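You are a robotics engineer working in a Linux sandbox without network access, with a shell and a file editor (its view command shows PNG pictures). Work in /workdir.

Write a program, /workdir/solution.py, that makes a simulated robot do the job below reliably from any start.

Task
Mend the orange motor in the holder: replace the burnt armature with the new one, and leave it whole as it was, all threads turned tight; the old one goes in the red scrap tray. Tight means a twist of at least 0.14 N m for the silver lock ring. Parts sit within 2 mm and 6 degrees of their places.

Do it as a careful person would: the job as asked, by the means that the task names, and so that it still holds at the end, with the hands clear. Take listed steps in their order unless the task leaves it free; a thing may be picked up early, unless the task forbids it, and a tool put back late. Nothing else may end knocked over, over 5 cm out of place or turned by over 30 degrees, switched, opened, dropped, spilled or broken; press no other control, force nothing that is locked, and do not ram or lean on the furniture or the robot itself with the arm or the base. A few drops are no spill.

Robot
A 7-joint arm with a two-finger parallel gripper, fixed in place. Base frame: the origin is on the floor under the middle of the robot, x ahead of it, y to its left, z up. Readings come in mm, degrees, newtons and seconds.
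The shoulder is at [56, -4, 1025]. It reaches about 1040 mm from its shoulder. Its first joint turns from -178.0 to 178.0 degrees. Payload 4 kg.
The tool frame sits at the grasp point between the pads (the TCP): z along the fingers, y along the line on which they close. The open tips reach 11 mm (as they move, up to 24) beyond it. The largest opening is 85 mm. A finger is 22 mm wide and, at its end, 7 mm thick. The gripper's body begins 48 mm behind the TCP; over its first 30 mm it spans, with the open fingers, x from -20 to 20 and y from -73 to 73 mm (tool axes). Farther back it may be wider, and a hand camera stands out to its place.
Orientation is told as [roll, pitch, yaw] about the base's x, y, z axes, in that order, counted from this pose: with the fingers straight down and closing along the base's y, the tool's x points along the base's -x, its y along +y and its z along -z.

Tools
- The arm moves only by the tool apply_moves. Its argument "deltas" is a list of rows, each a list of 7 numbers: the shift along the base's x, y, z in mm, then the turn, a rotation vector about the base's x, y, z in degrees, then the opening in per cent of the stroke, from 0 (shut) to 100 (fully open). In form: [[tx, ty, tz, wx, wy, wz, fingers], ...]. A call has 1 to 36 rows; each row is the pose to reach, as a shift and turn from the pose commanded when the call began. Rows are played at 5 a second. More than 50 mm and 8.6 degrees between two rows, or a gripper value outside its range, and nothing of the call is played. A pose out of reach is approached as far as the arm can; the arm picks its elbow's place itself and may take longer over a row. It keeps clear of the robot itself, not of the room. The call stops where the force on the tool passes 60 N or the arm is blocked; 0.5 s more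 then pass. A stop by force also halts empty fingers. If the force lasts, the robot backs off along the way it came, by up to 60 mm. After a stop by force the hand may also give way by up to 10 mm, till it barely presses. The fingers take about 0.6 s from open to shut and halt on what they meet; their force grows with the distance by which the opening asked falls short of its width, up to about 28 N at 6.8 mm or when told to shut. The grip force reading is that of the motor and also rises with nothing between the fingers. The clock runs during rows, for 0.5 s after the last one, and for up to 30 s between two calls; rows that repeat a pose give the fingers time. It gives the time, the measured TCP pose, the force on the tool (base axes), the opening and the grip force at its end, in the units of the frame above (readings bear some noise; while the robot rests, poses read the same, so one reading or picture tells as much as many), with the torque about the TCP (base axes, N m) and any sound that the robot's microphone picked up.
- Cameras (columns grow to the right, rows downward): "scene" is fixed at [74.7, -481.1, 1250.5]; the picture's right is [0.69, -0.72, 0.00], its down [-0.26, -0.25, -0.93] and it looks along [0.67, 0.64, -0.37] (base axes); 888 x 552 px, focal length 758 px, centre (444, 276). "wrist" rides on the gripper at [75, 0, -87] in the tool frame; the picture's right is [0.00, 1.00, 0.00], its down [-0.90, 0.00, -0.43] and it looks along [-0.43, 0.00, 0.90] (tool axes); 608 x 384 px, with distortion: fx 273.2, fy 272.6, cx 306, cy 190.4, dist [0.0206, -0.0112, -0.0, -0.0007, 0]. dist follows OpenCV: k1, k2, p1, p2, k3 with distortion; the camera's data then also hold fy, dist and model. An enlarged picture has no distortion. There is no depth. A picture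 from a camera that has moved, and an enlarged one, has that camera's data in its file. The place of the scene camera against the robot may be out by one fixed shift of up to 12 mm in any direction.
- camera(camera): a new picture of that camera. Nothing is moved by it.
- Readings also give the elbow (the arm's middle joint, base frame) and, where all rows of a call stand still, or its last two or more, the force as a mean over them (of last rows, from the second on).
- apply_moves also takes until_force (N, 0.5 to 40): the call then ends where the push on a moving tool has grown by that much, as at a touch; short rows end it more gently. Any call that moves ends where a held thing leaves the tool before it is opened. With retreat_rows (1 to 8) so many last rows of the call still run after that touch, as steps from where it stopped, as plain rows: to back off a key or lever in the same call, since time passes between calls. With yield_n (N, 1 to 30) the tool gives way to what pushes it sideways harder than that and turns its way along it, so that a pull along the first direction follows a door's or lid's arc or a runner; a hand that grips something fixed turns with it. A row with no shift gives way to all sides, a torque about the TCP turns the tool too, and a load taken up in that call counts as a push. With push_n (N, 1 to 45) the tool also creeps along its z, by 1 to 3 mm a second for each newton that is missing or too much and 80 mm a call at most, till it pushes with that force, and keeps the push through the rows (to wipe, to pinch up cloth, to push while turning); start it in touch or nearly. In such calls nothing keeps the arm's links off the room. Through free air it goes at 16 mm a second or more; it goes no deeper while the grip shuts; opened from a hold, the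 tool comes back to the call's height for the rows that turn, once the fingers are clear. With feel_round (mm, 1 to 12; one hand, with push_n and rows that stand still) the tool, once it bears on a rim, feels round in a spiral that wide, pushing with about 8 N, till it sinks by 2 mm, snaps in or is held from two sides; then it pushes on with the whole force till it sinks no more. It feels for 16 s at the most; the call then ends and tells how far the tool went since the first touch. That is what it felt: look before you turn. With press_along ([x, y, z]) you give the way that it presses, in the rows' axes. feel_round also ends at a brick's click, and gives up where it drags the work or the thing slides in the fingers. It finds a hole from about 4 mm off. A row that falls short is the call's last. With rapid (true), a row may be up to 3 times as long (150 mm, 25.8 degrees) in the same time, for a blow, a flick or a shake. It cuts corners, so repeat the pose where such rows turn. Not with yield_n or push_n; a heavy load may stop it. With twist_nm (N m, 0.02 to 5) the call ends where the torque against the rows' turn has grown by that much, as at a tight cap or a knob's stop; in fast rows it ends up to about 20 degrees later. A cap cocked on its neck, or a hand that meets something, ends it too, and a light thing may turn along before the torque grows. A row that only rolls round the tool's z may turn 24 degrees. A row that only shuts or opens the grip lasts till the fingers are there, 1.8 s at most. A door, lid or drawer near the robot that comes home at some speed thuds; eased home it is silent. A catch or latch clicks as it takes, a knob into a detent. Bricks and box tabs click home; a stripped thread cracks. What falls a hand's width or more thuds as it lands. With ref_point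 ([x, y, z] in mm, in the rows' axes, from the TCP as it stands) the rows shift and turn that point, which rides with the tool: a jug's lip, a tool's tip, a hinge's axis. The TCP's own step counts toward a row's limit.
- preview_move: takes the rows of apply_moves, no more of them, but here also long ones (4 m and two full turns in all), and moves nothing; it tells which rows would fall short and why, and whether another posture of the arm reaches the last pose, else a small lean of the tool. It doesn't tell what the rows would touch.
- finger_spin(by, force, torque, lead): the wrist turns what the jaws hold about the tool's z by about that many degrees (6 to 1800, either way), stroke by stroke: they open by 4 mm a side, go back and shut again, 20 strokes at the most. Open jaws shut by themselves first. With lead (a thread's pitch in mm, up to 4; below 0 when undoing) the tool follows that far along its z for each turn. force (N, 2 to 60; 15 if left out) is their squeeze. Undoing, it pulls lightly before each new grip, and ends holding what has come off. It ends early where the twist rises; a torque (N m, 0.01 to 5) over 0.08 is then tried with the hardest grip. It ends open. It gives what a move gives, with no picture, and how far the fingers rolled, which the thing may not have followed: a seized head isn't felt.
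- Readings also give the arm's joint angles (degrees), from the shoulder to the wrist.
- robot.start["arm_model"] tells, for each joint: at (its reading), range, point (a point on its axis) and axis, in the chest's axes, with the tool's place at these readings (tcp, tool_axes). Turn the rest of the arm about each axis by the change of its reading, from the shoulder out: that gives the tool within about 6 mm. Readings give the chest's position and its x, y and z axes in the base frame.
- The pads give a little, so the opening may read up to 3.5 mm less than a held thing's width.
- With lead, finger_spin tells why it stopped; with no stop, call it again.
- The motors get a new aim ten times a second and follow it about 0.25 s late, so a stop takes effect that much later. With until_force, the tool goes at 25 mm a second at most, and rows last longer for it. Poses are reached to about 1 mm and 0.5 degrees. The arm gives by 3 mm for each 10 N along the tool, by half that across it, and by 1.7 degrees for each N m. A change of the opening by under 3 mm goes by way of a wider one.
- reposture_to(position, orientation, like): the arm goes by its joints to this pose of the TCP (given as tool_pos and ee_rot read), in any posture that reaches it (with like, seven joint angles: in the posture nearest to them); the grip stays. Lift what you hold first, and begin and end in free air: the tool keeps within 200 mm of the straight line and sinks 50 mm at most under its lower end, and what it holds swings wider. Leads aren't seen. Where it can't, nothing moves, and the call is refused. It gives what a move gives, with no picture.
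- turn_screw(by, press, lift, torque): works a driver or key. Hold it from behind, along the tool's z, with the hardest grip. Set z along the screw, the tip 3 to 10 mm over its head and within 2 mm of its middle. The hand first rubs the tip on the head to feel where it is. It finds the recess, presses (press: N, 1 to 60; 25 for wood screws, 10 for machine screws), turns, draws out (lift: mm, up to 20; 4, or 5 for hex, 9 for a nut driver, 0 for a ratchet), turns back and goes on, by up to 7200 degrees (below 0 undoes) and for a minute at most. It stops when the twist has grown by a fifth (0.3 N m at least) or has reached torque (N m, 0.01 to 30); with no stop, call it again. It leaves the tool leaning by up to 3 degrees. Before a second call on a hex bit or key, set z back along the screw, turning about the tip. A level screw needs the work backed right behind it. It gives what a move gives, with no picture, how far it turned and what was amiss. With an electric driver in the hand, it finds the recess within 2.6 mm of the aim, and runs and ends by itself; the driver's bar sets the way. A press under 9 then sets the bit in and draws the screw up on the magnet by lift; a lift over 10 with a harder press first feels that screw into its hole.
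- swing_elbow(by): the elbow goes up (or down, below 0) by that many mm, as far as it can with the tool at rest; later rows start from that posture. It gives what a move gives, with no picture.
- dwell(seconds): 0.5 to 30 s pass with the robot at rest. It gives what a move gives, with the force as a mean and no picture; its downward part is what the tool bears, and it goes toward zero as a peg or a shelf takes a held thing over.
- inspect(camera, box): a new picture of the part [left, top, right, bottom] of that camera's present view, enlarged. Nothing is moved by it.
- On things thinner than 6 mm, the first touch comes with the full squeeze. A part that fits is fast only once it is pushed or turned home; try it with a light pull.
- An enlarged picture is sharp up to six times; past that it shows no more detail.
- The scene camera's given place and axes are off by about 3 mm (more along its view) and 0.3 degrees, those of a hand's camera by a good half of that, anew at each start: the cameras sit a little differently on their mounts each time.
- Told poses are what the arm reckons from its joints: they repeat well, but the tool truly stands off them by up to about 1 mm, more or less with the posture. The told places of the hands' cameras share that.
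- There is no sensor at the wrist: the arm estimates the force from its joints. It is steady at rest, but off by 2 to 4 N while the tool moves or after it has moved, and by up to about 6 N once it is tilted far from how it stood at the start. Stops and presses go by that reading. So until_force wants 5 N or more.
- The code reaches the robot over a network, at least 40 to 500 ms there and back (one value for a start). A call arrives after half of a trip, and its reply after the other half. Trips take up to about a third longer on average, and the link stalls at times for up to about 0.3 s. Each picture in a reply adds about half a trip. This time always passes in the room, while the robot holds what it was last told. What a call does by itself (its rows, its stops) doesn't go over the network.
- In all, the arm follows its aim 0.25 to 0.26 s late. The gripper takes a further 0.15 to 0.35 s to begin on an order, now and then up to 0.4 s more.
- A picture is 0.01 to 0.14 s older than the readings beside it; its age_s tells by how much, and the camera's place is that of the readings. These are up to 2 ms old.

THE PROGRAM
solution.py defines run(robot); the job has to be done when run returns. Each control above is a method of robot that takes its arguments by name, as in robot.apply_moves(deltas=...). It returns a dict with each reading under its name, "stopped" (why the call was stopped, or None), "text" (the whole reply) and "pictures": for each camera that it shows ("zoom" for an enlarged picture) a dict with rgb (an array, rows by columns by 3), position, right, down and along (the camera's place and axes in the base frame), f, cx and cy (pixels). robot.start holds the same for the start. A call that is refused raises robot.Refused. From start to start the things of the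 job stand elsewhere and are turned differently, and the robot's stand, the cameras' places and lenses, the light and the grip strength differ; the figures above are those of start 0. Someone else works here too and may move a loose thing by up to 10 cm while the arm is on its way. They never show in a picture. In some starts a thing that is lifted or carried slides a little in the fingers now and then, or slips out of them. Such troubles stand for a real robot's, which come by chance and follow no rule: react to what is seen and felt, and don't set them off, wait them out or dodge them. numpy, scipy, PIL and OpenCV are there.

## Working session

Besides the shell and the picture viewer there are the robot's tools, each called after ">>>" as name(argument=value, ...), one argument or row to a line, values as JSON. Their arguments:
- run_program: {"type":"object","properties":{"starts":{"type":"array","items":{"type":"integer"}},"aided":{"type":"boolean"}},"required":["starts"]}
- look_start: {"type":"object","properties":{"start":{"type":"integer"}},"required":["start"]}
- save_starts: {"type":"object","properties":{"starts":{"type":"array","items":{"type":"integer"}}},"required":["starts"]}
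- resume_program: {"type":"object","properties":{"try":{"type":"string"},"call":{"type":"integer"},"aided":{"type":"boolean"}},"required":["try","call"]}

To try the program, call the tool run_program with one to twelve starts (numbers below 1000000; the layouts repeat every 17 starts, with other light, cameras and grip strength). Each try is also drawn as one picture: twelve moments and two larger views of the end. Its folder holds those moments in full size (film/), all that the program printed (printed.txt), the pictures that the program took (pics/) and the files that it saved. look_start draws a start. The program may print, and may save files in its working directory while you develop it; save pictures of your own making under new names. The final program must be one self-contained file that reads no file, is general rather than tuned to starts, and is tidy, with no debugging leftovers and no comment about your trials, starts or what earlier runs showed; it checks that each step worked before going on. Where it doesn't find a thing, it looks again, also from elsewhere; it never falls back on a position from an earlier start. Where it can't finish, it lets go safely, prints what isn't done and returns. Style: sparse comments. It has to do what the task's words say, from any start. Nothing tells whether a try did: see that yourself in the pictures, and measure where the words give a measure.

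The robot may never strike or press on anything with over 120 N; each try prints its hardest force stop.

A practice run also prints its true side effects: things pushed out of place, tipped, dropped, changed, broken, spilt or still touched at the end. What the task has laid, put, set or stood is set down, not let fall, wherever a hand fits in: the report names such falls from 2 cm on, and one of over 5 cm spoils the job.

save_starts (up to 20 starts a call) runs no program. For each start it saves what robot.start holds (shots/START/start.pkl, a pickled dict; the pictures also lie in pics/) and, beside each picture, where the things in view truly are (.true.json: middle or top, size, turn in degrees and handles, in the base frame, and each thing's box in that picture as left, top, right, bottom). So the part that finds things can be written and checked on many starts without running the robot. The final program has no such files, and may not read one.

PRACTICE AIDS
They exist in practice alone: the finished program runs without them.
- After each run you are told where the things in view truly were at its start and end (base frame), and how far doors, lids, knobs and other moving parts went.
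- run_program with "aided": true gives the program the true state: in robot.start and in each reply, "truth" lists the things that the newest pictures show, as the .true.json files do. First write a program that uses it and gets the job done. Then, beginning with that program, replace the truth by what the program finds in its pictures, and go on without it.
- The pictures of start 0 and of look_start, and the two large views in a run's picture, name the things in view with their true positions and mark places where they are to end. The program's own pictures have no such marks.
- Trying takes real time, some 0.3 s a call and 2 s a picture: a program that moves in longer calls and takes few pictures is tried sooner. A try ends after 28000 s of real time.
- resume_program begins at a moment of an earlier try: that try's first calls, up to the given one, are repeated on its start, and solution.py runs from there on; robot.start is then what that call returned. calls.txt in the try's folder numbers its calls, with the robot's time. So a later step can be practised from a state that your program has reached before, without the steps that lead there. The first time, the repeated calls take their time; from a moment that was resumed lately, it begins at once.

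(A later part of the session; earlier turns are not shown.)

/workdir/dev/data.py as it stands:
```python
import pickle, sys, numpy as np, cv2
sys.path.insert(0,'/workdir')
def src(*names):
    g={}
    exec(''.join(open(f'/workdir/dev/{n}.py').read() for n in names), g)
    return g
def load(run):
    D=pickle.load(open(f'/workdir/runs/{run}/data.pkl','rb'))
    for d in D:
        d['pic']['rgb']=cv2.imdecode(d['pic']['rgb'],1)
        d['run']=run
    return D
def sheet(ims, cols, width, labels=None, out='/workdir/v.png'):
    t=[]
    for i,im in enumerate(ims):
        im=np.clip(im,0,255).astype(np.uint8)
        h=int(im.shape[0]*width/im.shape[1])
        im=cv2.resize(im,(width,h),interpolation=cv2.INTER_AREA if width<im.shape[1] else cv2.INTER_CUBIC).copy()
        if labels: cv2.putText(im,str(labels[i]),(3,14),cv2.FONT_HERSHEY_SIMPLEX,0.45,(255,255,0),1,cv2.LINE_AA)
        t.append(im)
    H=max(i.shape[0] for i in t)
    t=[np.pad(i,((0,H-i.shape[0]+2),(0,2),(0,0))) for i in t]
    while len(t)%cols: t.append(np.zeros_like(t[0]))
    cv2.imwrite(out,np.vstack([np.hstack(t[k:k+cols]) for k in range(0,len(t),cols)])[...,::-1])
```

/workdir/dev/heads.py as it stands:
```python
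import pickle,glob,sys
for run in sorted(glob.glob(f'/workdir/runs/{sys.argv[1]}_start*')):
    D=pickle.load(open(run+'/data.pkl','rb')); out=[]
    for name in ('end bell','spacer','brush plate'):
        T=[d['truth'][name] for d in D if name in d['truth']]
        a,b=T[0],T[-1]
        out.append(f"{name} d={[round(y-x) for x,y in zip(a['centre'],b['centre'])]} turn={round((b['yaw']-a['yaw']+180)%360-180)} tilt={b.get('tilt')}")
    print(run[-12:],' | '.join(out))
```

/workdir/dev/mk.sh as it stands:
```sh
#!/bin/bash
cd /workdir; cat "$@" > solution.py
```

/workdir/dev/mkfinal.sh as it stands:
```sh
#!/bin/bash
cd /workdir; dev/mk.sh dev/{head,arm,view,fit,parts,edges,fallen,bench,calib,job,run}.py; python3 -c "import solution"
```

>>> run_program(
  starts=[304,321,338,340,322,323],
  aided=true,
)

```text
start 304: the program ran to its end; ended at 667 s after 277 calls; force stops 0; side effects: none; picture: runs/051_start304/film.png
truly, at the start (base frame, mm): new armature middle [778.0, 32.0, 802.0], turned -87.0 degrees; blue end bell middle [730.0, 105.0, 851.0], turned -90.0 degrees; silver lock ring middle [730.0, 105.0, 840.0], turned -90.0 degrees; red scrap tray top [710.0, -130.0, 764.0], turned -93.0 degrees
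truly, at the end (base frame, mm): new armature middle [730.0, 105.0, 829.0], turned -74.0 degrees; blue end bell middle [730.0, 105.0, 851.0], turned -89.0 degrees; silver lock ring middle [730.0, 105.0, 840.0], turned -101.0 degrees; burnt armature middle [711.0, -122.0, 775.0], turned 176.0 degrees; red scrap tray top [710.0, -131.0, 764.0], turned -93.0 degrees; beech block middle [778.0, 32.0, 770.0], turned -79.0 degrees; red scrap tray middle [710.0, -131.0, 772.0], turned -93.0 degrees; insulating tape middle [895.0, 10.0, 769.0], turned 90.0 degrees
truly, parts that move: flat parts box lid turns from 0 (shut) to 170 (open) degrees: -0 at the start, -0 to -0 on the way, -0 at the end

start 321: the program ran to its end; ended at 751 s after 273 calls; force stops 0; side effects: none; picture: runs/051_start321/film.png
truly, at the start (base frame, mm): new armature middle [778.0, 32.0, 802.0], turned -87.0 degrees; blue end bell middle [730.0, 105.0, 851.0], turned -90.0 degrees; silver lock ring middle [730.0, 105.0, 840.0], turned -90.0 degrees; red scrap tray top [710.0, -130.0, 764.0], turned -93.0 degrees
truly, at the end (base frame, mm): new armature middle [730.0, 105.0, 829.0], turned -80.0 degrees; blue end bell middle [730.0, 105.0, 851.0], turned -90.0 degrees; silver lock ring middle [730.0, 105.0, 840.0], turned -95.0 degrees; burnt armature middle [710.0, -124.0, 775.0], turned 178.0 degrees; red scrap tray top [710.0, -130.0, 764.0], turned -93.0 degrees; beech block middle [778.0, 32.0, 770.0], turned -79.0 degrees; red scrap tray middle [710.0, -130.0, 772.0], turned -93.0 degrees; insulating tape middle [895.0, 10.0, 769.0], turned 90.0 degrees
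truly, parts that move: flat parts box lid turns from 0 (shut) to 170 (open) degrees: -0 at the start, -0 to -0 on the way, -0 at the end

start 338: the program ran to its end; ended at 706 s after 284 calls; force stops 0; side effects: none; picture: runs/051_start338/film.png
truly, at the start (base frame, mm): new armature middle [778.0, 31.0, 802.0], turned -87.0 degrees; blue end bell middle [730.0, 105.0, 851.0], turned -90.0 degrees; silver lock ring middle [730.0, 105.0, 840.0], turned -90.0 degrees; red scrap tray top [710.0, -130.0, 764.0], turned -93.0 degrees
truly, at the end (base frame, mm): new armature middle [730.0, 105.0, 829.0], turned -81.0 degrees; blue end bell middle [730.0, 105.0, 851.0], turned -91.0 degrees; silver lock ring middle [730.0, 105.0, 840.0], turned -100.0 degrees; burnt armature middle [711.0, -118.0, 775.0], turned 176.0 degrees; red scrap tray top [711.0, -133.0, 764.0], turned -93.0 degrees; beech block middle [778.0, 31.0, 770.0], turned -79.0 degrees; red scrap tray middle [711.0, -133.0, 772.0], turned -93.0 degrees; insulating tape middle [895.0, 10.0, 769.0], turned 90.0 degrees
truly, parts that move: flat parts box lid turns from 0 (shut) to 170 (open) degrees: -0 at the start, -0 to -0 on the way, -0 at the end

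start 340: the program ran to its end; ended at 798 s after 299 calls; force stops 0; side effects: none; picture: runs/051_start340/film.png
truly, at the start (base frame, mm): new armature middle [665.0, 44.0, 802.0], turned -102.0 degrees; blue end bell middle [730.0, 105.0, 851.0], turned -90.0 degrees; silver lock ring middle [730.0, 105.0, 840.0], turned -90.0 degrees; red scrap tray top [710.0, -130.0, 764.0], turned -93.0 degrees; red scrap tray middle [710.0, -130.0, 772.0], turned -93.0 degrees
truly, at the end (base frame, mm): new armature middle [730.0, 105.0, 829.0], turned -97.0 degrees; blue end bell middle [730.0, 106.0, 851.0], turned -90.0 degrees; silver lock ring middle [730.0, 105.0, 840.0], turned -75.0 degrees; burnt armature middle [711.0, -120.0, 775.0], turned 175.0 degrees; red scrap tray top [710.0, -130.0, 764.0], turned -93.0 degrees; beech block middle [665.0, 44.0, 770.0], turned -94.0 degrees; red scrap tray middle [710.0, -130.0, 772.0], turned -93.0 degrees; insulating tape middle [895.0, 10.0, 769.0], turned 90.0 degrees; motor leaflet middle [741.0, 425.0, 893.0], turned -88.0 degrees
truly, parts that move: flat parts box lid turns from 0 (shut) to 170 (open) degrees: -0 at the start, -0 to -0 on the way, -0 at the end

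start 322: the program ran to its end; ended at 788 s after 288 calls; force stops 0; side effects: none; picture: runs/051_start322/film.png
truly, at the start (base frame, mm): new armature middle [564.0, -52.0, 802.0], turned -86.0 degrees; blue end bell middle [630.0, 5.0, 851.0], turned -90.0 degrees; silver lock ring middle [630.0, 5.0, 840.0], turned -90.0 degrees; red scrap tray top [610.0, -230.0, 764.0], turned -93.0 degrees; motor leaflet middle [622.0, 295.0, 893.0], turned -90.0 degrees; beech block middle [564.0, -52.0, 770.0], turned -78.0 degrees
truly, at the end (base frame, mm): new armature middle [630.0, 5.0, 829.0], turned -69.0 degrees; blue end bell middle [630.0, 5.0, 851.0], turned -90.0 degrees; silver lock ring middle [630.0, 5.0, 840.0], turned -99.0 degrees; burnt armature middle [610.0, -232.0, 775.0], turned -1.0 degrees; red scrap tray top [610.0, -229.0, 764.0], turned -93.0 degrees; beech block middle [563.0, -52.0, 770.0], turned -78.0 degrees; motor leaflet middle [622.0, 295.0, 893.0], turned -90.0 degrees; red scrap tray middle [610.0, -229.0, 772.0], turned -93.0 degrees; insulating tape middle [795.0, -90.0, 769.0], turned 90.0 degrees
truly, parts that move: flat parts box lid turns from 0 (shut) to 170 (open) degrees: -0 at the start, -0 to -0 on the way, -0 at the end

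start 323: the program ran to its end; ended at 747 s after 295 calls; force stops 0; side effects: none; picture: runs/051_start323/film.png
truly, at the start (base frame, mm): new armature middle [665.0, 44.0, 802.0], turned -102.0 degrees; blue end bell middle [730.0, 105.0, 851.0], turned -90.0 degrees; silver lock ring middle [730.0, 105.0, 840.0], turned -90.0 degrees; red scrap tray top [710.0, -130.0, 764.0], turned -93.0 degrees; red scrap tray middle [710.0, -130.0, 772.0], turned -93.0 degrees; beech block middle [665.0, 44.0, 770.0], turned -94.0 degrees
truly, at the end (base frame, mm): new armature middle [730.0, 105.0, 829.0], turned -97.0 degrees; blue end bell middle [730.0, 105.0, 851.0], turned -91.0 degrees; silver lock ring middle [730.0, 105.0, 840.0], turned -105.0 degrees; burnt armature middle [711.0, -125.0, 775.0], turned 176.0 degrees; red scrap tray top [710.0, -131.0, 764.0], turned -93.0 degrees; beech block middle [665.0, 44.0, 770.0], turned -94.0 degrees; red scrap tray middle [710.0, -131.0, 772.0], turned -93.0 degrees; insulating tape middle [895.0, 10.0, 769.0], turned 90.0 degrees; motor leaflet middle [741.0, 425.0, 893.0], turned -88.0 degrees
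truly, parts that move: flat parts box lid turns from 0 (shut) to 170 (open) degrees: -0 at the start, -0 to -0 on the way, -0 at the end
```

```bash
cd /workdir && python3 dev/heads.py 051; python3 dev/events.py 051 300; for d in runs/051_*; do echo $d; cat $d/printed.txt; done
```

```text
051_start304 end bell d=[0, 0, 0] turn=1 tilt=0 | spacer d=[0, 0, 0] turn=0 tilt=0 | brush plate d=[0, 0, 0] turn=-1 tilt=0
051_start321 end bell d=[0, 0, 0] turn=0 tilt=0 | spacer d=[0, 0, 0] turn=0 tilt=0 | brush plate d=[0, 0, 0] turn=0 tilt=0
051_start322 end bell d=[0, 0, 0] turn=0 tilt=0 | spacer d=[0, 0, 0] turn=-1 tilt=0 | brush plate d=[0, 0, 0] turn=0 tilt=0
051_start323 end bell d=[0, 0, 0] turn=-1 tilt=0 | spacer d=[0, 0, 0] turn=0 tilt=0 | brush plate d=[0, 0, 0] turn=0 tilt=0
051_start338 end bell d=[0, 0, 0] turn=-1 tilt=0 | spacer d=[0, 0, 0] turn=1 tilt=0 | brush plate d=[0, 0, 0] turn=0 tilt=0
051_start340 end bell d=[0, 1, 0] turn=0 tilt=0 | spacer d=[0, 1, 0] turn=1 tilt=0 | brush plate d=[0, 1, 0] turn=-1 tilt=0
051_start304 DONE -170 -170 -170 -170 -170 -170 -170 170 170 170 170 170 170 135T 1T
    69 park lock ring high 1.67
051_start321 DONE -170 -170 -170 -170 -170 -170 -170 170 170 170 170 170 170 136T 1T
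    69 park lock ring high 1.87
051_start322 DONE -170 -170 -170 -170 -170 -170 -170 170 170 170 170 170 170 136T 2T
    163 held new armature [1.3, -0.11, -4.52] p-1.0 m0.58; 165 fit_in new armature high 37.45; 166 held new armature [11.76, 0.11, -17.27] p-11.96 m0.88; 169 fit_in new armature high 6.0; 170 held new armature [5.27, -0.13, 0.13] p-4.11 m0.8; 173 fit_in new armature high 6.46; 174 held new armature [3.0
051_start323 DONE -170 -170 -170 -170 -170 -170 -170 170 170 170 170 170 170 135T 2T
    82 detour; 93 detour; 183 search brush plate; 224 detour; 235 detour
051_start338 DONE -170 -170 -170 -170 -170 -170 -170 170 170 170 170 170 170 135T 1T
    70 park lock ring high 2.28; 200 held spacer [0.24, -0.4, -1.19] p4.27 m0.81; 238 fit_in lock ring high 14.32; 242 fit_in lock ring high 13.59
051_start340 DONE -170 -170 -170 -170 -170 -170 -170 170 170 170 170 170 170 135T 1T
    235 search lock ring; 253 fit_in lock ring high 9.36; 257 fit_in lock ring high 9.26
runs/051_start304
runs/051_start321
runs/051_start322
runs/051_start323
runs/051_start338
runs/051_start340
```

View /workdir/runs/051_start304/film.png

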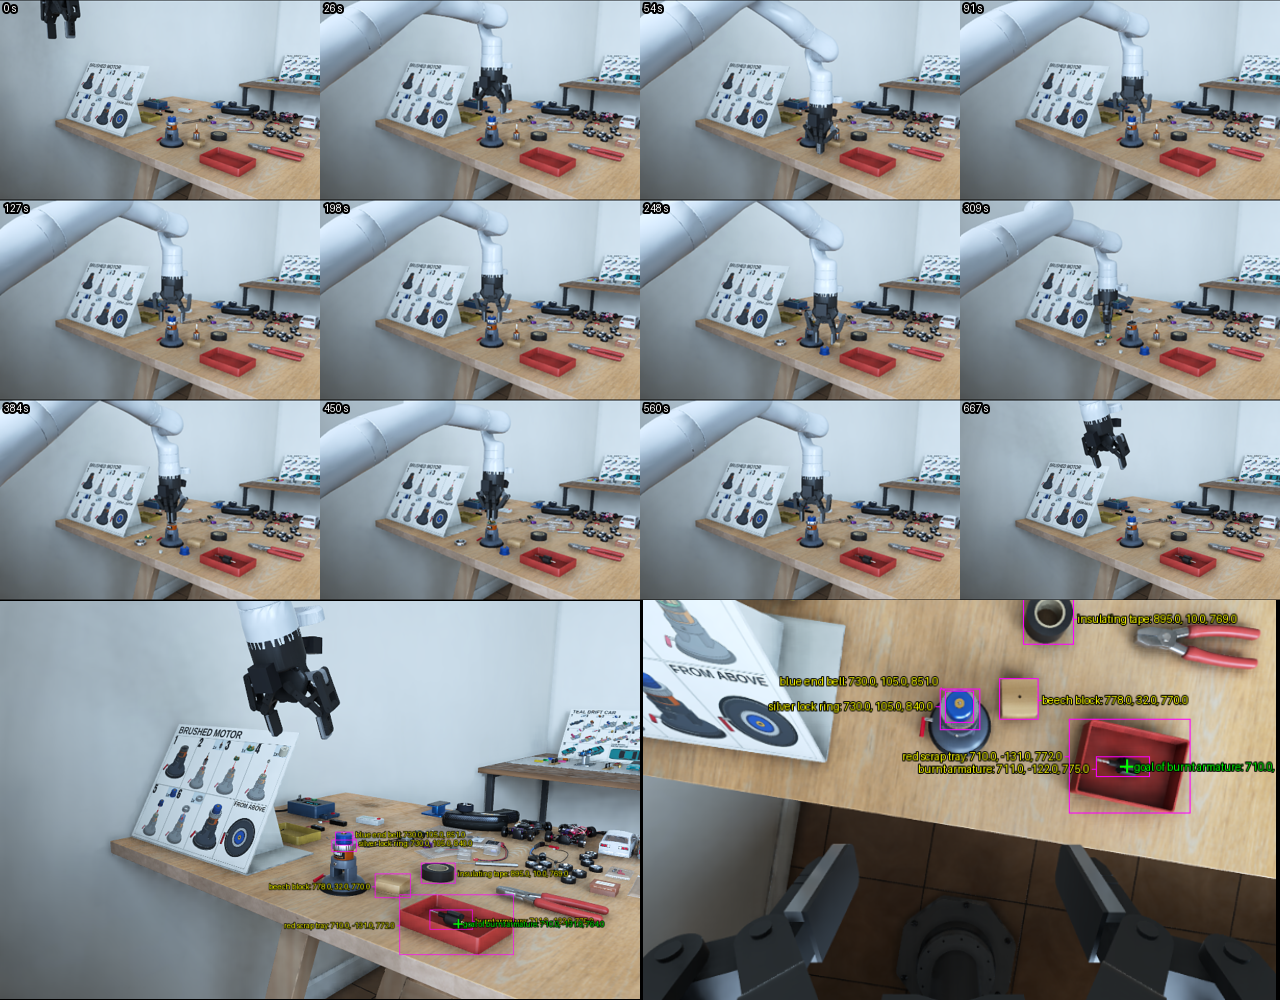

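```bash
cd /workdir && bash dev/mkfinal.sh && cp solution.py dev/solution_final_052.py && cp dev/job.py dev/job_052.py && md5sum solution.py && wc -l solution.py && grep -n "open(\|pickle\|truth\|print(" solution.py; python3 -m pyflakes solution.py 2>&1 | head
```

```text
dcded72e251ff6eefe34a049d2ea03cd  solution.py
1555 solution.py
708:    def is_open(self, xy):
814:        spots = [xy for xy in copper_spots(views, self.motor, self.bench) if self.map.is_open(xy)]
915:    def footprint(part):
921:        return posts + [(xy, *size) for part, xy in self.places.items() if part is not leave_out for size in self.footprint(part)]
1344:        return [place for _, place in sorted(found, key=lambda f: -f[0]) if self.map.is_open(place)]
1477:        print('The burnt armature slipped into the tray and could not be laid down afresh.')
1553:        print(f'Stopped: {trouble}. Not done: {", ".join(name for name, _ in todo) or "nothing"}.')
python3.13: No module named pyflakes
```

>>> run_program(
  starts=[400,401,402,403,404,405,406,407,408,409,410,411],
)

```text
start 400: the program ran to its end; ended at 692 s after 290 calls; force stops 0; side effects: none; picture: runs/052_start400/film.png
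truly, at the start (base frame, mm): new armature middle [711.0, -13.0, 802.0], turned -73.0 degrees; blue end bell middle [630.0, 5.0, 851.0], turned -90.0 degrees; silver lock ring middle [630.0, 5.0, 840.0], turned -90.0 degrees; red scrap tray top [610.0, -230.0, 764.0], turned -93.0 degrees; red scrap tray middle [610.0, -230.0, 772.0], turned -93.0 degrees
truly, at the end (base frame, mm): new armature middle [630.0, 5.0, 829.0], turned -72.0 degrees; blue end bell middle [630.0, 5.0, 851.0], turned -90.0 degrees; silver lock ring middle [630.0, 5.0, 840.0], turned -77.0 degrees; burnt armature middle [610.0, -224.0, 775.0], turned 177.0 degrees; red scrap tray top [610.0, -231.0, 764.0], turned -93.0 degrees; beech block middle [711.0, -13.0, 770.0], turned -65.0 degrees; red scrap tray middle [610.0, -231.0, 772.0], turned -93.0 degrees; insulating tape middle [795.0, -90.0, 769.0], turned 90.0 degrees
truly, parts that move: flat parts box lid turns from 0 (shut) to 170 (open) degrees: -0 at the start, -0 to -0 on the way, -0 at the end

start 401: the program ran to its end; ended at 680 s after 278 calls; force stops 0; side effects: none; picture: runs/052_start401/film.png
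truly, at the start (base frame, mm): new armature middle [441.0, -504.0, 802.0], turned -109.0 degrees; blue end bell middle [378.0, -442.0, 851.0], turned -135.0 degrees; silver lock ring middle [378.0, -442.0, 840.0], turned -135.0 degrees; red scrap tray top [198.0, -594.0, 764.0], turned -138.0 degrees; motor leaflet middle [655.0, -164.0, 893.0], turned -135.0 degrees
truly, at the end (base frame, mm): new armature middle [378.0, -442.0, 829.0], turned -109.0 degrees; blue end bell middle [378.0, -442.0, 851.0], turned -135.0 degrees; silver lock ring middle [378.0, -442.0, 840.0], turned -147.0 degrees; burnt armature middle [207.0, -589.0, 775.0], turned 133.0 degrees; red scrap tray top [197.0, -595.0, 764.0], turned -138.0 degrees; beech block middle [441.0, -504.0, 770.0], turned -101.0 degrees; red scrap tray middle [197.0, -595.0, 772.0], turned -138.0 degrees; insulating tape middle [428.0, -626.0, 769.0], turned 45.0 degrees; motor leaflet middle [655.0, -164.0, 893.0], turned -135.0 degrees
truly, parts that move: flat parts box lid turns from 0 (shut) to 170 (open) degrees: -0 at the start, -0 to -0 on the way, -0 at the end

start 402: the program ran to its end; ended at 676 s after 274 calls; force stops 0; side effects: none; picture: runs/052_start402/film.png
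truly, at the start (base frame, mm): new armature middle [731.0, -75.0, 802.0], turned -83.0 degrees; blue end bell middle [680.0, 5.0, 851.0], turned -90.0 degrees; silver lock ring middle [680.0, 5.0, 840.0], turned -90.0 degrees; red scrap tray top [660.0, -230.0, 764.0], turned -93.0 degrees
truly, at the end (base frame, mm): new armature middle [680.0, 5.0, 829.0], turned -76.0 degrees; blue end bell middle [680.0, 5.0, 851.0], turned -90.0 degrees; silver lock ring middle [680.0, 5.0, 840.0], turned -105.0 degrees; burnt armature middle [660.0, -223.0, 775.0], turned 175.0 degrees; red scrap tray top [661.0, -232.0, 764.0], turned -93.0 degrees; beech block middle [731.0, -75.0, 770.0], turned -75.0 degrees; red scrap tray middle [661.0, -232.0, 772.0], turned -93.0 degrees; insulating tape middle [845.0, -90.0, 769.0], turned 90.0 degrees
truly, parts that move: flat parts box lid turns from 0 (shut) to 170 (open) degrees: -0 at the start, -0 to -0 on the way, -0 at the end

start 403: the program ran to its end; ended at 760 s after 279 calls; force stops 0; side effects: none; picture: runs/052_start403/film.png
truly, at the start (base frame, mm): new armature middle [571.0, -64.0, 802.0], turned -123.0 degrees; blue end bell middle [630.0, 5.0, 851.0], turned -90.0 degrees; silver lock ring middle [630.0, 5.0, 840.0], turned -90.0 degrees; red scrap tray top [610.0, -230.0, 764.0], turned -93.0 degrees; red scrap tray middle [610.0, -230.0, 772.0], turned -93.0 degrees; beech block middle [571.0, -64.0, 770.0], turned -115.0 degrees
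truly, at the end (base frame, mm): new armature middle [630.0, 5.0, 829.0], turned -115.0 degrees; blue end bell middle [630.0, 5.0, 851.0], turned -90.0 degrees; silver lock ring middle [630.0, 5.0, 840.0], turned -108.0 degrees; burnt armature middle [610.0, -222.0, 775.0], turned 177.0 degrees; red scrap tray top [610.0, -230.0, 764.0], turned -93.0 degrees; beech block middle [571.0, -64.0, 770.0], turned -115.0 degrees; red scrap tray middle [610.0, -230.0, 772.0], turned -93.0 degrees; insulating tape middle [795.0, -90.0, 769.0], turned 90.0 degrees; motor leaflet middle [633.0, 366.0, 893.0], turned -91.0 degrees
truly, parts that move: flat parts box lid turns from 0 (shut) to 170 (open) degrees: -0 at the start, -0 to -0 on the way, -0 at the end

start 404: the program ran to its end; ended at 687 s after 275 calls; force stops 0; side effects: none; picture: runs/052_start404/film.png
truly, at the start (base frame, mm): new armature middle [571.0, 348.0, 802.0], turned -76.0 degrees; blue end bell middle [548.0, 484.0, 851.0], turned -45.0 degrees; silver lock ring middle [548.0, 484.0, 840.0], turned -45.0 degrees; red scrap tray top [700.0, 304.0, 764.0], turned -48.0 degrees; beech block middle [571.0, 348.0, 770.0], turned -68.0 degrees
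truly, at the end (base frame, mm): new armature middle [548.0, 484.0, 829.0], turned -65.0 degrees; blue end bell middle [548.0, 484.0, 851.0], turned -46.0 degrees; silver lock ring middle [548.0, 484.0, 840.0], turned -53.0 degrees; burnt armature middle [699.0, 313.0, 775.0], turned -137.0 degrees; red scrap tray top [701.0, 303.0, 764.0], turned -48.0 degrees; beech block middle [571.0, 348.0, 770.0], turned -68.0 degrees; red scrap tray middle [701.0, 303.0, 772.0], turned -48.0 degrees; motor leaflet middle [308.0, 718.0, 893.0], turned -46.0 degrees; insulating tape middle [732.0, 534.0, 769.0], turned 135.0 degrees
truly, parts that move: flat parts box lid turns from 0 (shut) to 170 (open) degrees: -0 at the start, -0 to -0 on the way, -0 at the end

start 405: the program ran to its end; ended at 663 s after 275 calls; force stops 0; side effects: none; picture: runs/052_start405/film.png
truly, at the start (base frame, mm): new armature middle [663.0, -37.0, 802.0], turned -69.0 degrees; blue end bell middle [580.0, 5.0, 851.0], turned -90.0 degrees; silver lock ring middle [580.0, 5.0, 840.0], turned -90.0 degrees; red scrap tray top [560.0, -230.0, 764.0], turned -93.0 degrees; beech block middle [663.0, -37.0, 770.0], turned -61.0 degrees; red scrap tray middle [560.0, -230.0, 772.0], turned -93.0 degrees; insulating tape middle [745.0, -90.0, 769.0], turned 90.0 degrees; motor leaflet middle [583.0, 374.0, 893.0], turned -93.0 degrees
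truly, at the end (base frame, mm): new armature middle [580.0, 5.0, 829.0], turned -66.0 degrees; blue end bell middle [580.0, 5.0, 851.0], turned -90.0 degrees; silver lock ring middle [580.0, 5.0, 840.0], turned -99.0 degrees; burnt armature middle [560.0, -222.0, 775.0], turned 178.0 degrees; red scrap tray top [560.0, -230.0, 764.0], turned -93.0 degrees; beech block middle [663.0, -37.0, 770.0], turned -61.0 degrees; red scrap tray middle [560.0, -230.0, 772.0], turned -93.0 degrees; insulating tape middle [745.0, -90.0, 769.0], turned 90.0 degrees; motor leaflet middle [583.0, 374.0, 893.0], turned -93.0 degrees
truly, parts that move: flat parts box lid turns from 0 (shut) to 170 (open) degrees: -0 at the start, -0 to -0 on the way, -0 at the end

start 406: the program ran to its end; ended at 682 s after 279 calls; force stops 0; side effects: none; picture: runs/052_start406/film.png
truly, at the start (base frame, mm): new armature middle [778.0, 32.0, 802.0], turned -87.0 degrees; blue end bell middle [730.0, 105.0, 851.0], turned -90.0 degrees; silver lock ring middle [730.0, 105.0, 840.0], turned -90.0 degrees; red scrap tray top [710.0, -130.0, 764.0], turned -93.0 degrees; motor leaflet middle [740.0, 493.0, 893.0], turned -89.0 degrees
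truly, at the end (base frame, mm): new armature middle [730.0, 105.0, 829.0], turned -80.0 degrees; blue end bell middle [730.0, 105.0, 851.0], turned -94.0 degrees; silver lock ring middle [730.0, 105.0, 840.0], turned -102.0 degrees; burnt armature middle [712.0, -124.0, 775.0], turned 177.0 degrees; red scrap tray top [710.0, -131.0, 764.0], turned -93.0 degrees; beech block middle [778.0, 32.0, 770.0], turned -79.0 degrees; red scrap tray middle [710.0, -131.0, 772.0], turned -93.0 degrees; insulating tape middle [895.0, 10.0, 769.0], turned 90.0 degrees
truly, parts that move: flat parts box lid turns from 0 (shut) to 170 (open) degrees: -0 at the start, -0 to -0 on the way, -0 at the end

start 407: the program ran to its end; ended at 707 s after 273 calls; force stops 0; side effects: none; picture: runs/052_start407/film.png
truly, at the start (base frame, mm): new armature middle [564.0, -52.0, 802.0], turned -86.0 degrees; blue end bell middle [630.0, 5.0, 851.0], turned -90.0 degrees; silver lock ring middle [630.0, 5.0, 840.0], turned -90.0 degrees; red scrap tray top [610.0, -230.0, 764.0], turned -93.0 degrees
truly, at the end (base frame, mm): new armature middle [630.0, 5.0, 829.0], turned -79.0 degrees; blue end bell middle [630.0, 5.0, 851.0], turned -90.0 degrees; silver lock ring middle [630.0, 5.0, 840.0], turned -99.0 degrees; burnt armature middle [610.0, -236.0, 775.0], turned -3.0 degrees; red scrap tray top [610.0, -230.0, 764.0], turned -93.0 degrees; beech block middle [564.0, -52.0, 770.0], turned -78.0 degrees; motor leaflet middle [622.0, 295.0, 893.0], turned -90.0 degrees; red scrap tray middle [610.0, -230.0, 772.0], turned -93.0 degrees; insulating tape middle [795.0, -90.0, 769.0], turned 90.0 degrees
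truly, parts that move: flat parts box lid turns from 0 (shut) to 170 (open) degrees: -0 at the start, -0 to -0 on the way, -0 at the end

start 408: the program ran to its end; ended at 701 s after 281 calls; force stops 0; side effects: none; picture: runs/052_start408/film.png
truly, at the start (base frame, mm): new armature middle [665.0, 44.0, 802.0], turned -102.0 degrees; blue end bell middle [730.0, 105.0, 851.0], turned -90.0 degrees; silver lock ring middle [730.0, 105.0, 840.0], turned -90.0 degrees; red scrap tray top [710.0, -130.0, 764.0], turned -93.0 degrees; beech block middle [665.0, 44.0, 770.0], turned -94.0 degrees; red scrap tray middle [710.0, -130.0, 772.0], turned -93.0 degrees
truly, at the end (base frame, mm): new armature middle [730.0, 105.0, 829.0], turned -97.0 degrees; blue end bell middle [730.0, 105.0, 851.0], turned -90.0 degrees; silver lock ring middle [730.0, 105.0, 840.0], turned -104.0 degrees; burnt armature middle [711.0, -129.0, 775.0], turned 178.0 degrees; red scrap tray top [710.0, -131.0, 764.0], turned -93.0 degrees; beech block middle [665.0, 44.0, 770.0], turned -94.0 degrees; red scrap tray middle [710.0, -131.0, 772.0], turned -93.0 degrees; insulating tape middle [895.0, 10.0, 769.0], turned 90.0 degrees; motor leaflet middle [741.0, 425.0, 893.0], turned -88.0 degrees
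truly, parts that move: flat parts box lid turns from 0 (shut) to 170 (open) degrees: -0 at the start, -0 to -0 on the way, -0 at the end

start 409: the program ran to its end; ended at 669 s after 274 calls; force stops 0; side effects: none; picture: runs/052_start409/film.png
truly, at the start (base frame, mm): new armature middle [646.0, -83.0, 802.0], turned -56.0 degrees; blue end bell middle [580.0, 5.0, 851.0], turned -90.0 degrees; silver lock ring middle [580.0, 5.0, 840.0], turned -90.0 degrees; red scrap tray top [560.0, -230.0, 764.0], turned -93.0 degrees; motor leaflet middle [586.0, 352.0, 893.0], turned -90.0 degrees
truly, at the end (base frame, mm): new armature middle [580.0, 5.0, 829.0], turned -46.0 degrees; blue end bell middle [580.0, 5.0, 851.0], turned -92.0 degrees; silver lock ring middle [580.0, 5.0, 840.0], turned -107.0 degrees; burnt armature middle [559.0, -223.0, 775.0], turned 177.0 degrees; red scrap tray top [560.0, -230.0, 764.0], turned -93.0 degrees; beech block middle [646.0, -84.0, 770.0], turned -48.0 degrees; red scrap tray middle [560.0, -230.0, 772.0], turned -93.0 degrees; insulating tape middle [745.0, -90.0, 769.0], turned 90.0 degrees; motor leaflet middle [586.0, 352.0, 893.0], turned -90.0 degrees
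truly, parts that move: flat parts box lid turns from 0 (shut) to 170 (open) degrees: -0 at the start, -0 to -0 on the way, -0 at the end

start 410: the program ran to its end; ended at 298 s after 103 calls; force stops 0; side effects: none; picture: runs/052_start410/film.png
truly, at the start (base frame, mm): new armature middle [605.0, 8.0, 802.0], turned -119.0 degrees; blue end bell middle [580.0, 105.0, 851.0], turned -90.0 degrees; silver lock ring middle [580.0, 105.0, 840.0], turned -90.0 degrees; red scrap tray top [560.0, -130.0, 764.0], turned -93.0 degrees; motor leaflet middle [584.0, 442.0, 893.0], turned -89.0 degrees
truly, at the end (base frame, mm): new armature middle [605.0, 8.0, 802.0], turned -119.0 degrees; green brush plate middle [580.0, 105.0, 843.0], turned -90.0 degrees; cream shaft spacer middle [682.0, -27.0, 766.0], turned 78.0 degrees; blue end bell middle [521.0, 25.0, 771.0], turned -90.0 degrees; silver lock ring middle [680.0, 86.0, 765.0], turned -1.0 degrees; burnt armature middle [580.0, 105.0, 829.0], turned -90.0 degrees; red scrap tray top [560.0, -130.0, 764.0], turned -93.0 degrees; beech block middle [605.0, 8.0, 770.0], turned -111.0 degrees; insulating tape middle [745.0, 10.0, 769.0], turned 90.0 degrees; red scrap tray middle [560.0, -130.0, 772.0], turned -93.0 degrees; pliers middle [753.0, -198.0, 768.0], turned 94.0 degrees; silver hex driver middle [874.0, -26.0, 763.0], turned 90.0 degrees; flat parts box lid middle [893.0, 34.0, 773.0], turned to -0.0 degrees (shut 0.0, open 170.0); flat parts box middle [893.0, 34.0, 765.0], turned 114.0 degrees; deep-dish wheel middle [905.0, -123.0, 765.0], turned -11.0 degrees; deep-dish wheel middle [886.0, -183.0, 765.0], turned 100.0 degrees
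truly, parts that move: flat parts box lid turns from 0 (shut) to 170 (open) degrees: -0 at the start, -0 to -0 on the way, -0 at the end
Stopped: the arm was stopped on its way (stopped in row 1: the held thing left the tool; the commanded pose is now the measured one). Not done: take off the spacer, take off the brush plate, put the burnt armature in the tray, fit the new armature, fit the brush plate, fit the spacer, fit the end bell, fit the lock ring, tighten the lock ring.

start 411: the program ran to its end; ended at 687 s after 275 calls; force stops 0; side effects: none; picture: runs/052_start411/film.png
truly, at the start (base frame, mm): new armature middle [554.0, -107.0, 802.0], turned -101.0 degrees; blue end bell middle [630.0, 5.0, 851.0], turned -90.0 degrees; silver lock ring middle [630.0, 5.0, 840.0], turned -90.0 degrees; red scrap tray top [610.0, -230.0, 764.0], turned -93.0 degrees; red scrap tray middle [610.0, -230.0, 772.0], turned -93.0 degrees; beech block middle [554.0, -107.0, 770.0], turned -93.0 degrees
truly, at the end (base frame, mm): new armature middle [630.0, 5.0, 829.0], turned -88.0 degrees; blue end bell middle [630.0, 5.0, 851.0], turned -89.0 degrees; silver lock ring middle [630.0, 5.0, 840.0], turned -110.0 degrees; burnt armature middle [610.0, -227.0, 775.0], turned 177.0 degrees; red scrap tray top [610.0, -231.0, 764.0], turned -93.0 degrees; beech block middle [554.0, -107.0, 770.0], turned -93.0 degrees; red scrap tray middle [610.0, -231.0, 772.0], turned -93.0 degrees; insulating tape middle [795.0, -90.0, 769.0], turned 90.0 degrees; motor leaflet middle [621.0, 356.0, 893.0], turned -88.0 degrees
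truly, parts that move: flat parts box lid turns from 0 (shut) to 170 (open) degrees: -0 at the start, -0 to -0 on the way, -0 at the end
```

```bash
cd /workdir; tail -25 runs/052_start410/calls.txt | cut -c1-260; ls runs/052_start410/pics | tail -12; cat dev/arm.py; cat dev/ps.py
```

```text
79 250.2 s apply_moves
80 252.1 s apply_moves
81 254.7 s apply_moves
82 255.4 s preview_move
83 258.1 s apply_moves
84 258.4 s camera
85 259.0 s inspect
86 265.3 s apply_moves
87 269.1 s apply_moves
88 271.0 s apply_moves
89 273.6 s apply_moves
90 274.0 s inspect
91 277.0 s apply_moves
92 279.1 s apply_moves
93 280.9 s apply_moves
94 281.3 s inspect
95 282.6 s apply_moves
96 284.3 s apply_moves
97 286.3 s apply_moves
98 288.1 s apply_moves
99 290.4 s apply_moves
100 291.6 s preview_move
101 295.1 s apply_moves
102 296.1 s apply_moves
103 298.0 s apply_moves
094_zoom.json
094_zoom.png
099_zoom.json
099_zoom.png
108_wrist.json
108_wrist.png
109_zoom.json
109_zoom.png
115_zoom.json
115_zoom.png
119_zoom.json
119_zoom.png


def wrap(a, period=360.0):
    return (a + period / 2) % period - period / 2


def at(xy, z):
    return np.array([xy[0], xy[1], z], float)


def heading(degrees):
    return np.array([np.cos(np.radians(degrees)), np.sin(np.radians(degrees))])


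def bearing(v):
    return np.degrees(np.arctan2(v[1], v[0]))


def gap(a, b):
    return float(np.hypot(a[0] - b[0], a[1] - b[1]))


def outward_yaw(xy):
    """The yaw that puts the hand's camera on the side away from the robot."""
    return bearing(np.asarray(xy[:2]) - SHOULDER[:2]) + 180


def posture(yaw, lean=0.0):
    """Tool axes for a yaw; a positive lean swings the fingers toward the camera's side."""
    return Rot.from_euler('z', yaw, degrees=True).as_matrix() @ DOWN @ Rot.from_euler('y', lean, degrees=True).as_matrix()


def tip_reach(opening):
    """How far the finger tips stand beyond the TCP."""
    return np.sqrt(57.14 ** 2 - (opening / 2 - 4.93) ** 2) - 33.0


def in_reach(pos, yaw, lean):
    span = np.linalg.norm(pos - WRIST_TO_TCP * posture(yaw, lean)[:, 2] - SHOULDER, axis=-1)
    return (span > WRIST_NEAREST) & (span < WRIST_FARTHEST)


def hand_outline(opening):
    """Points on the outside of the hand, its camera and the wrist, in the tool frame."""
    t, h = tip_reach(opening), opening / 2
    side = [(11, h, t), (11, h + 8, t), (11, h + 14, t - 6), (11, h + 15, t - 36), (15, h + 30, t - 45),
            (18, h + 33, t - 58), (20, 25, -48), (20, 72, -72), (38, 25, -75), (60, 20, -110)]
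    side += [(x, y, z) for x, y in ((47, 15), (33, 33), (15, 47)) for z in range(-130, -360, -25)]
    points = [(sx * x, sy * y, z) for x, y, z in side for sx in (-1, 0, 1) for sy in (-1, 1)]
    return np.array(points + [(x, y, z) for x, z in ((55, -90), (75, -83), (96, -76), (106, -98)) for y in (-23, 0, 23)], float)


class Arm:
    """Absolute moves on top of the robot's relative rows."""

    def __init__(self, robot):
        self.robot = robot
        self.read(robot.start)
        self.grip = min(100.0, self.width / 0.85)
        self.forget_aim()

    def read(self, reply):
        self.r = reply
        self.pos = np.array(reply['tool_pos'], float)
        self.R = Rot.from_euler('xyz', reply['ee_rot'], degrees=True).as_matrix() @ DOWN
        self.width = reply['width']
        self.joints = np.array(reply['joint angles'], float)
        return reply['stopped'] or (OUT_OF_REACH if OUT_OF_REACH in reply['text'] else '')

    def forget_aim(self):
        self.aim, self.aim_R, self.samples = self.pos.copy(), self.R.copy(), 1

    @property
    def yaw(self):
        return np.degrees(np.arctan2(-self.aim_R[0, 1], self.aim_R[1, 1]))

    @property
    def lean(self):
        return np.degrees(np.arctan2(self.aim_R[2, 0], -self.aim_R[2, 2]))

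    def rows(self, poses):
        rows, last = [], np.zeros(3)
        for pos, R in poses:
            turn = Rot.from_matrix(R @ self.aim_R.T).as_rotvec(degrees=True)
            last = turn * (1 - 360 / np.linalg.norm(turn)) if np.linalg.norm(turn - last) > 180 else turn
            rows.append([*map(float, pos - self.aim), *map(float, last), float(self.grip)])
        return rows

    def play(self, poses, settled=False, **options):
        """Plays (position, axes) rows and keeps track of the commanded pose; gives why it stopped."""
        stopped = self.read(self.robot.apply_moves(deltas=self.rows(poses), **options))
        way = poses[-1][0] - self.aim
        if "row's line" in stopped and np.linalg.norm(way) > 1 and np.allclose(poses[-1][1], self.aim_R, atol=0.02):
            self.aim = self.aim + way * (way @ (self.pos - self.aim)) / (way @ way)
        elif stopped:
            self.forget_aim()
        else:
            self.aim, self.aim_R = poses[-1][0].copy(), poses[-1][1].copy()
            if settled:
                # The joints stick a little, so the commanded pose is averaged from many readings.
                self.samples = 1 if np.linalg.norm(self.pos - self.aim) > 2.5 else min(self.samples + 1, 8)
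                self.aim += (self.pos - self.aim) / self.samples
                self.aim_R = Rot.from_rotvec(Rot.from_matrix(self.R @ self.aim_R.T).as_rotvec() / self.samples).as_matrix() @ self.aim_R
        return stopped

    def turn_to(self, yaw, pos):
        """The turn about the vertical to this yaw that leaves the last joint nearest its middle."""
        swing = wrap(outward_yaw(pos) - outward_yaw(self.pos))
        d = wrap(yaw - self.yaw)
        return min((d - 360, d, d + 360), key=lambda t: abs(self.joints[6] + t - swing))

    def path(self, pos, yaw, lean, step, most_turn):
        lean = self.lean if lean is None else lean
        turn = 0.0 if yaw is None else self.turn_to(yaw, pos)
        rest = Rot.from_matrix(posture(self.yaw, lean).T @ self.aim_R).as_rotvec()
        angle = abs(turn) + np.degrees(np.linalg.norm(rest))
        n = int(max(1, np.ceil(np.linalg.norm(pos - self.aim) / step), np.ceil(angle / most_turn)))
        return [(self.aim + (pos - self.aim) * s, posture(self.yaw + turn * s, lean) @ Rot.from_rotvec(rest * (1 - s)).as_matrix())
                for s in np.arange(1, n + 1) / n], angle

    def can_reach(self, over, pos, yaw, lean):
        poses, _ = self.path(over, yaw, lean, 80.0, 20.0)
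        return 'every row is in reach' in self.robot.preview_move(deltas=self.rows(poses + [(pos, poses[-1][1])]))['text']

    def go(self, pos, yaw=None, lean=None, opening=None, step=30.0, hold=2, **options):
        if opening is not None:
            self.grip = float(np.clip(opening / 0.85, 0, 100))
        poses, angle = self.path(pos, yaw, lean, step, 7.5)
        n, batch = len(poses), 22 if angle > 165 else 36 - hold
        for k in range(0, n, batch):
            last = k + batch >= n
            stopped = self.play(poses[k:k + batch] + poses[-1:] * (hold * last), last and hold > 0, **options)
            if stopped:
                break
        return stopped

    def jaws(self, opening):
        self.grip = float(np.clip(opening / 0.85, 0, 100))
        return self.play([(self.aim, self.aim_R)] * 3)

    def raise_elbow(self):
        self.read(self.robot.swing_elbow(by=300))

    def untwist(self):
        """Turns the camera outward and takes up the plain posture, elbow on top, in which no joint is near its end."""
        yaw = outward_yaw(self.pos)
        plain = np.array([wrap(yaw - 180), 10, 0, 100, 0, 50, 0])
        if np.abs(self.joints - plain)[::2].max() > 50:
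            orientation = Rot.from_matrix(posture(yaw, 25.0) @ DOWN).as_euler('xyz', degrees=True)
            with suppress(self.robot.Refused):
                self.read(self.robot.reposture_to(position=self.pos.tolist(), orientation=orientation.tolist(), like=plain.tolist()))
            self.forget_aim()

    def spin(self, **options):
        stopped = self.read(self.robot.finger_spin(**options))
        self.forget_aim()
        return stopped
import sys,glob,cv2,os
sys.path.insert(0,'/workdir/dev')
from data import sheet
run,a,b=sys.argv[1],int(sys.argv[2]),int(sys.argv[3]); out=sys.argv[4] if len(sys.argv)>4 else '/workdir/v.png'
fs=[f for f in sorted(glob.glob(f'/workdir/runs/{run}/pics/*.png')) if a<=int(os.path.basename(f)[:3])<=b]
sheet([cv2.imread(f)[...,::-1] for f in fs],5,300,[os.path.basename(f)[:-4] for f in fs],out)
```

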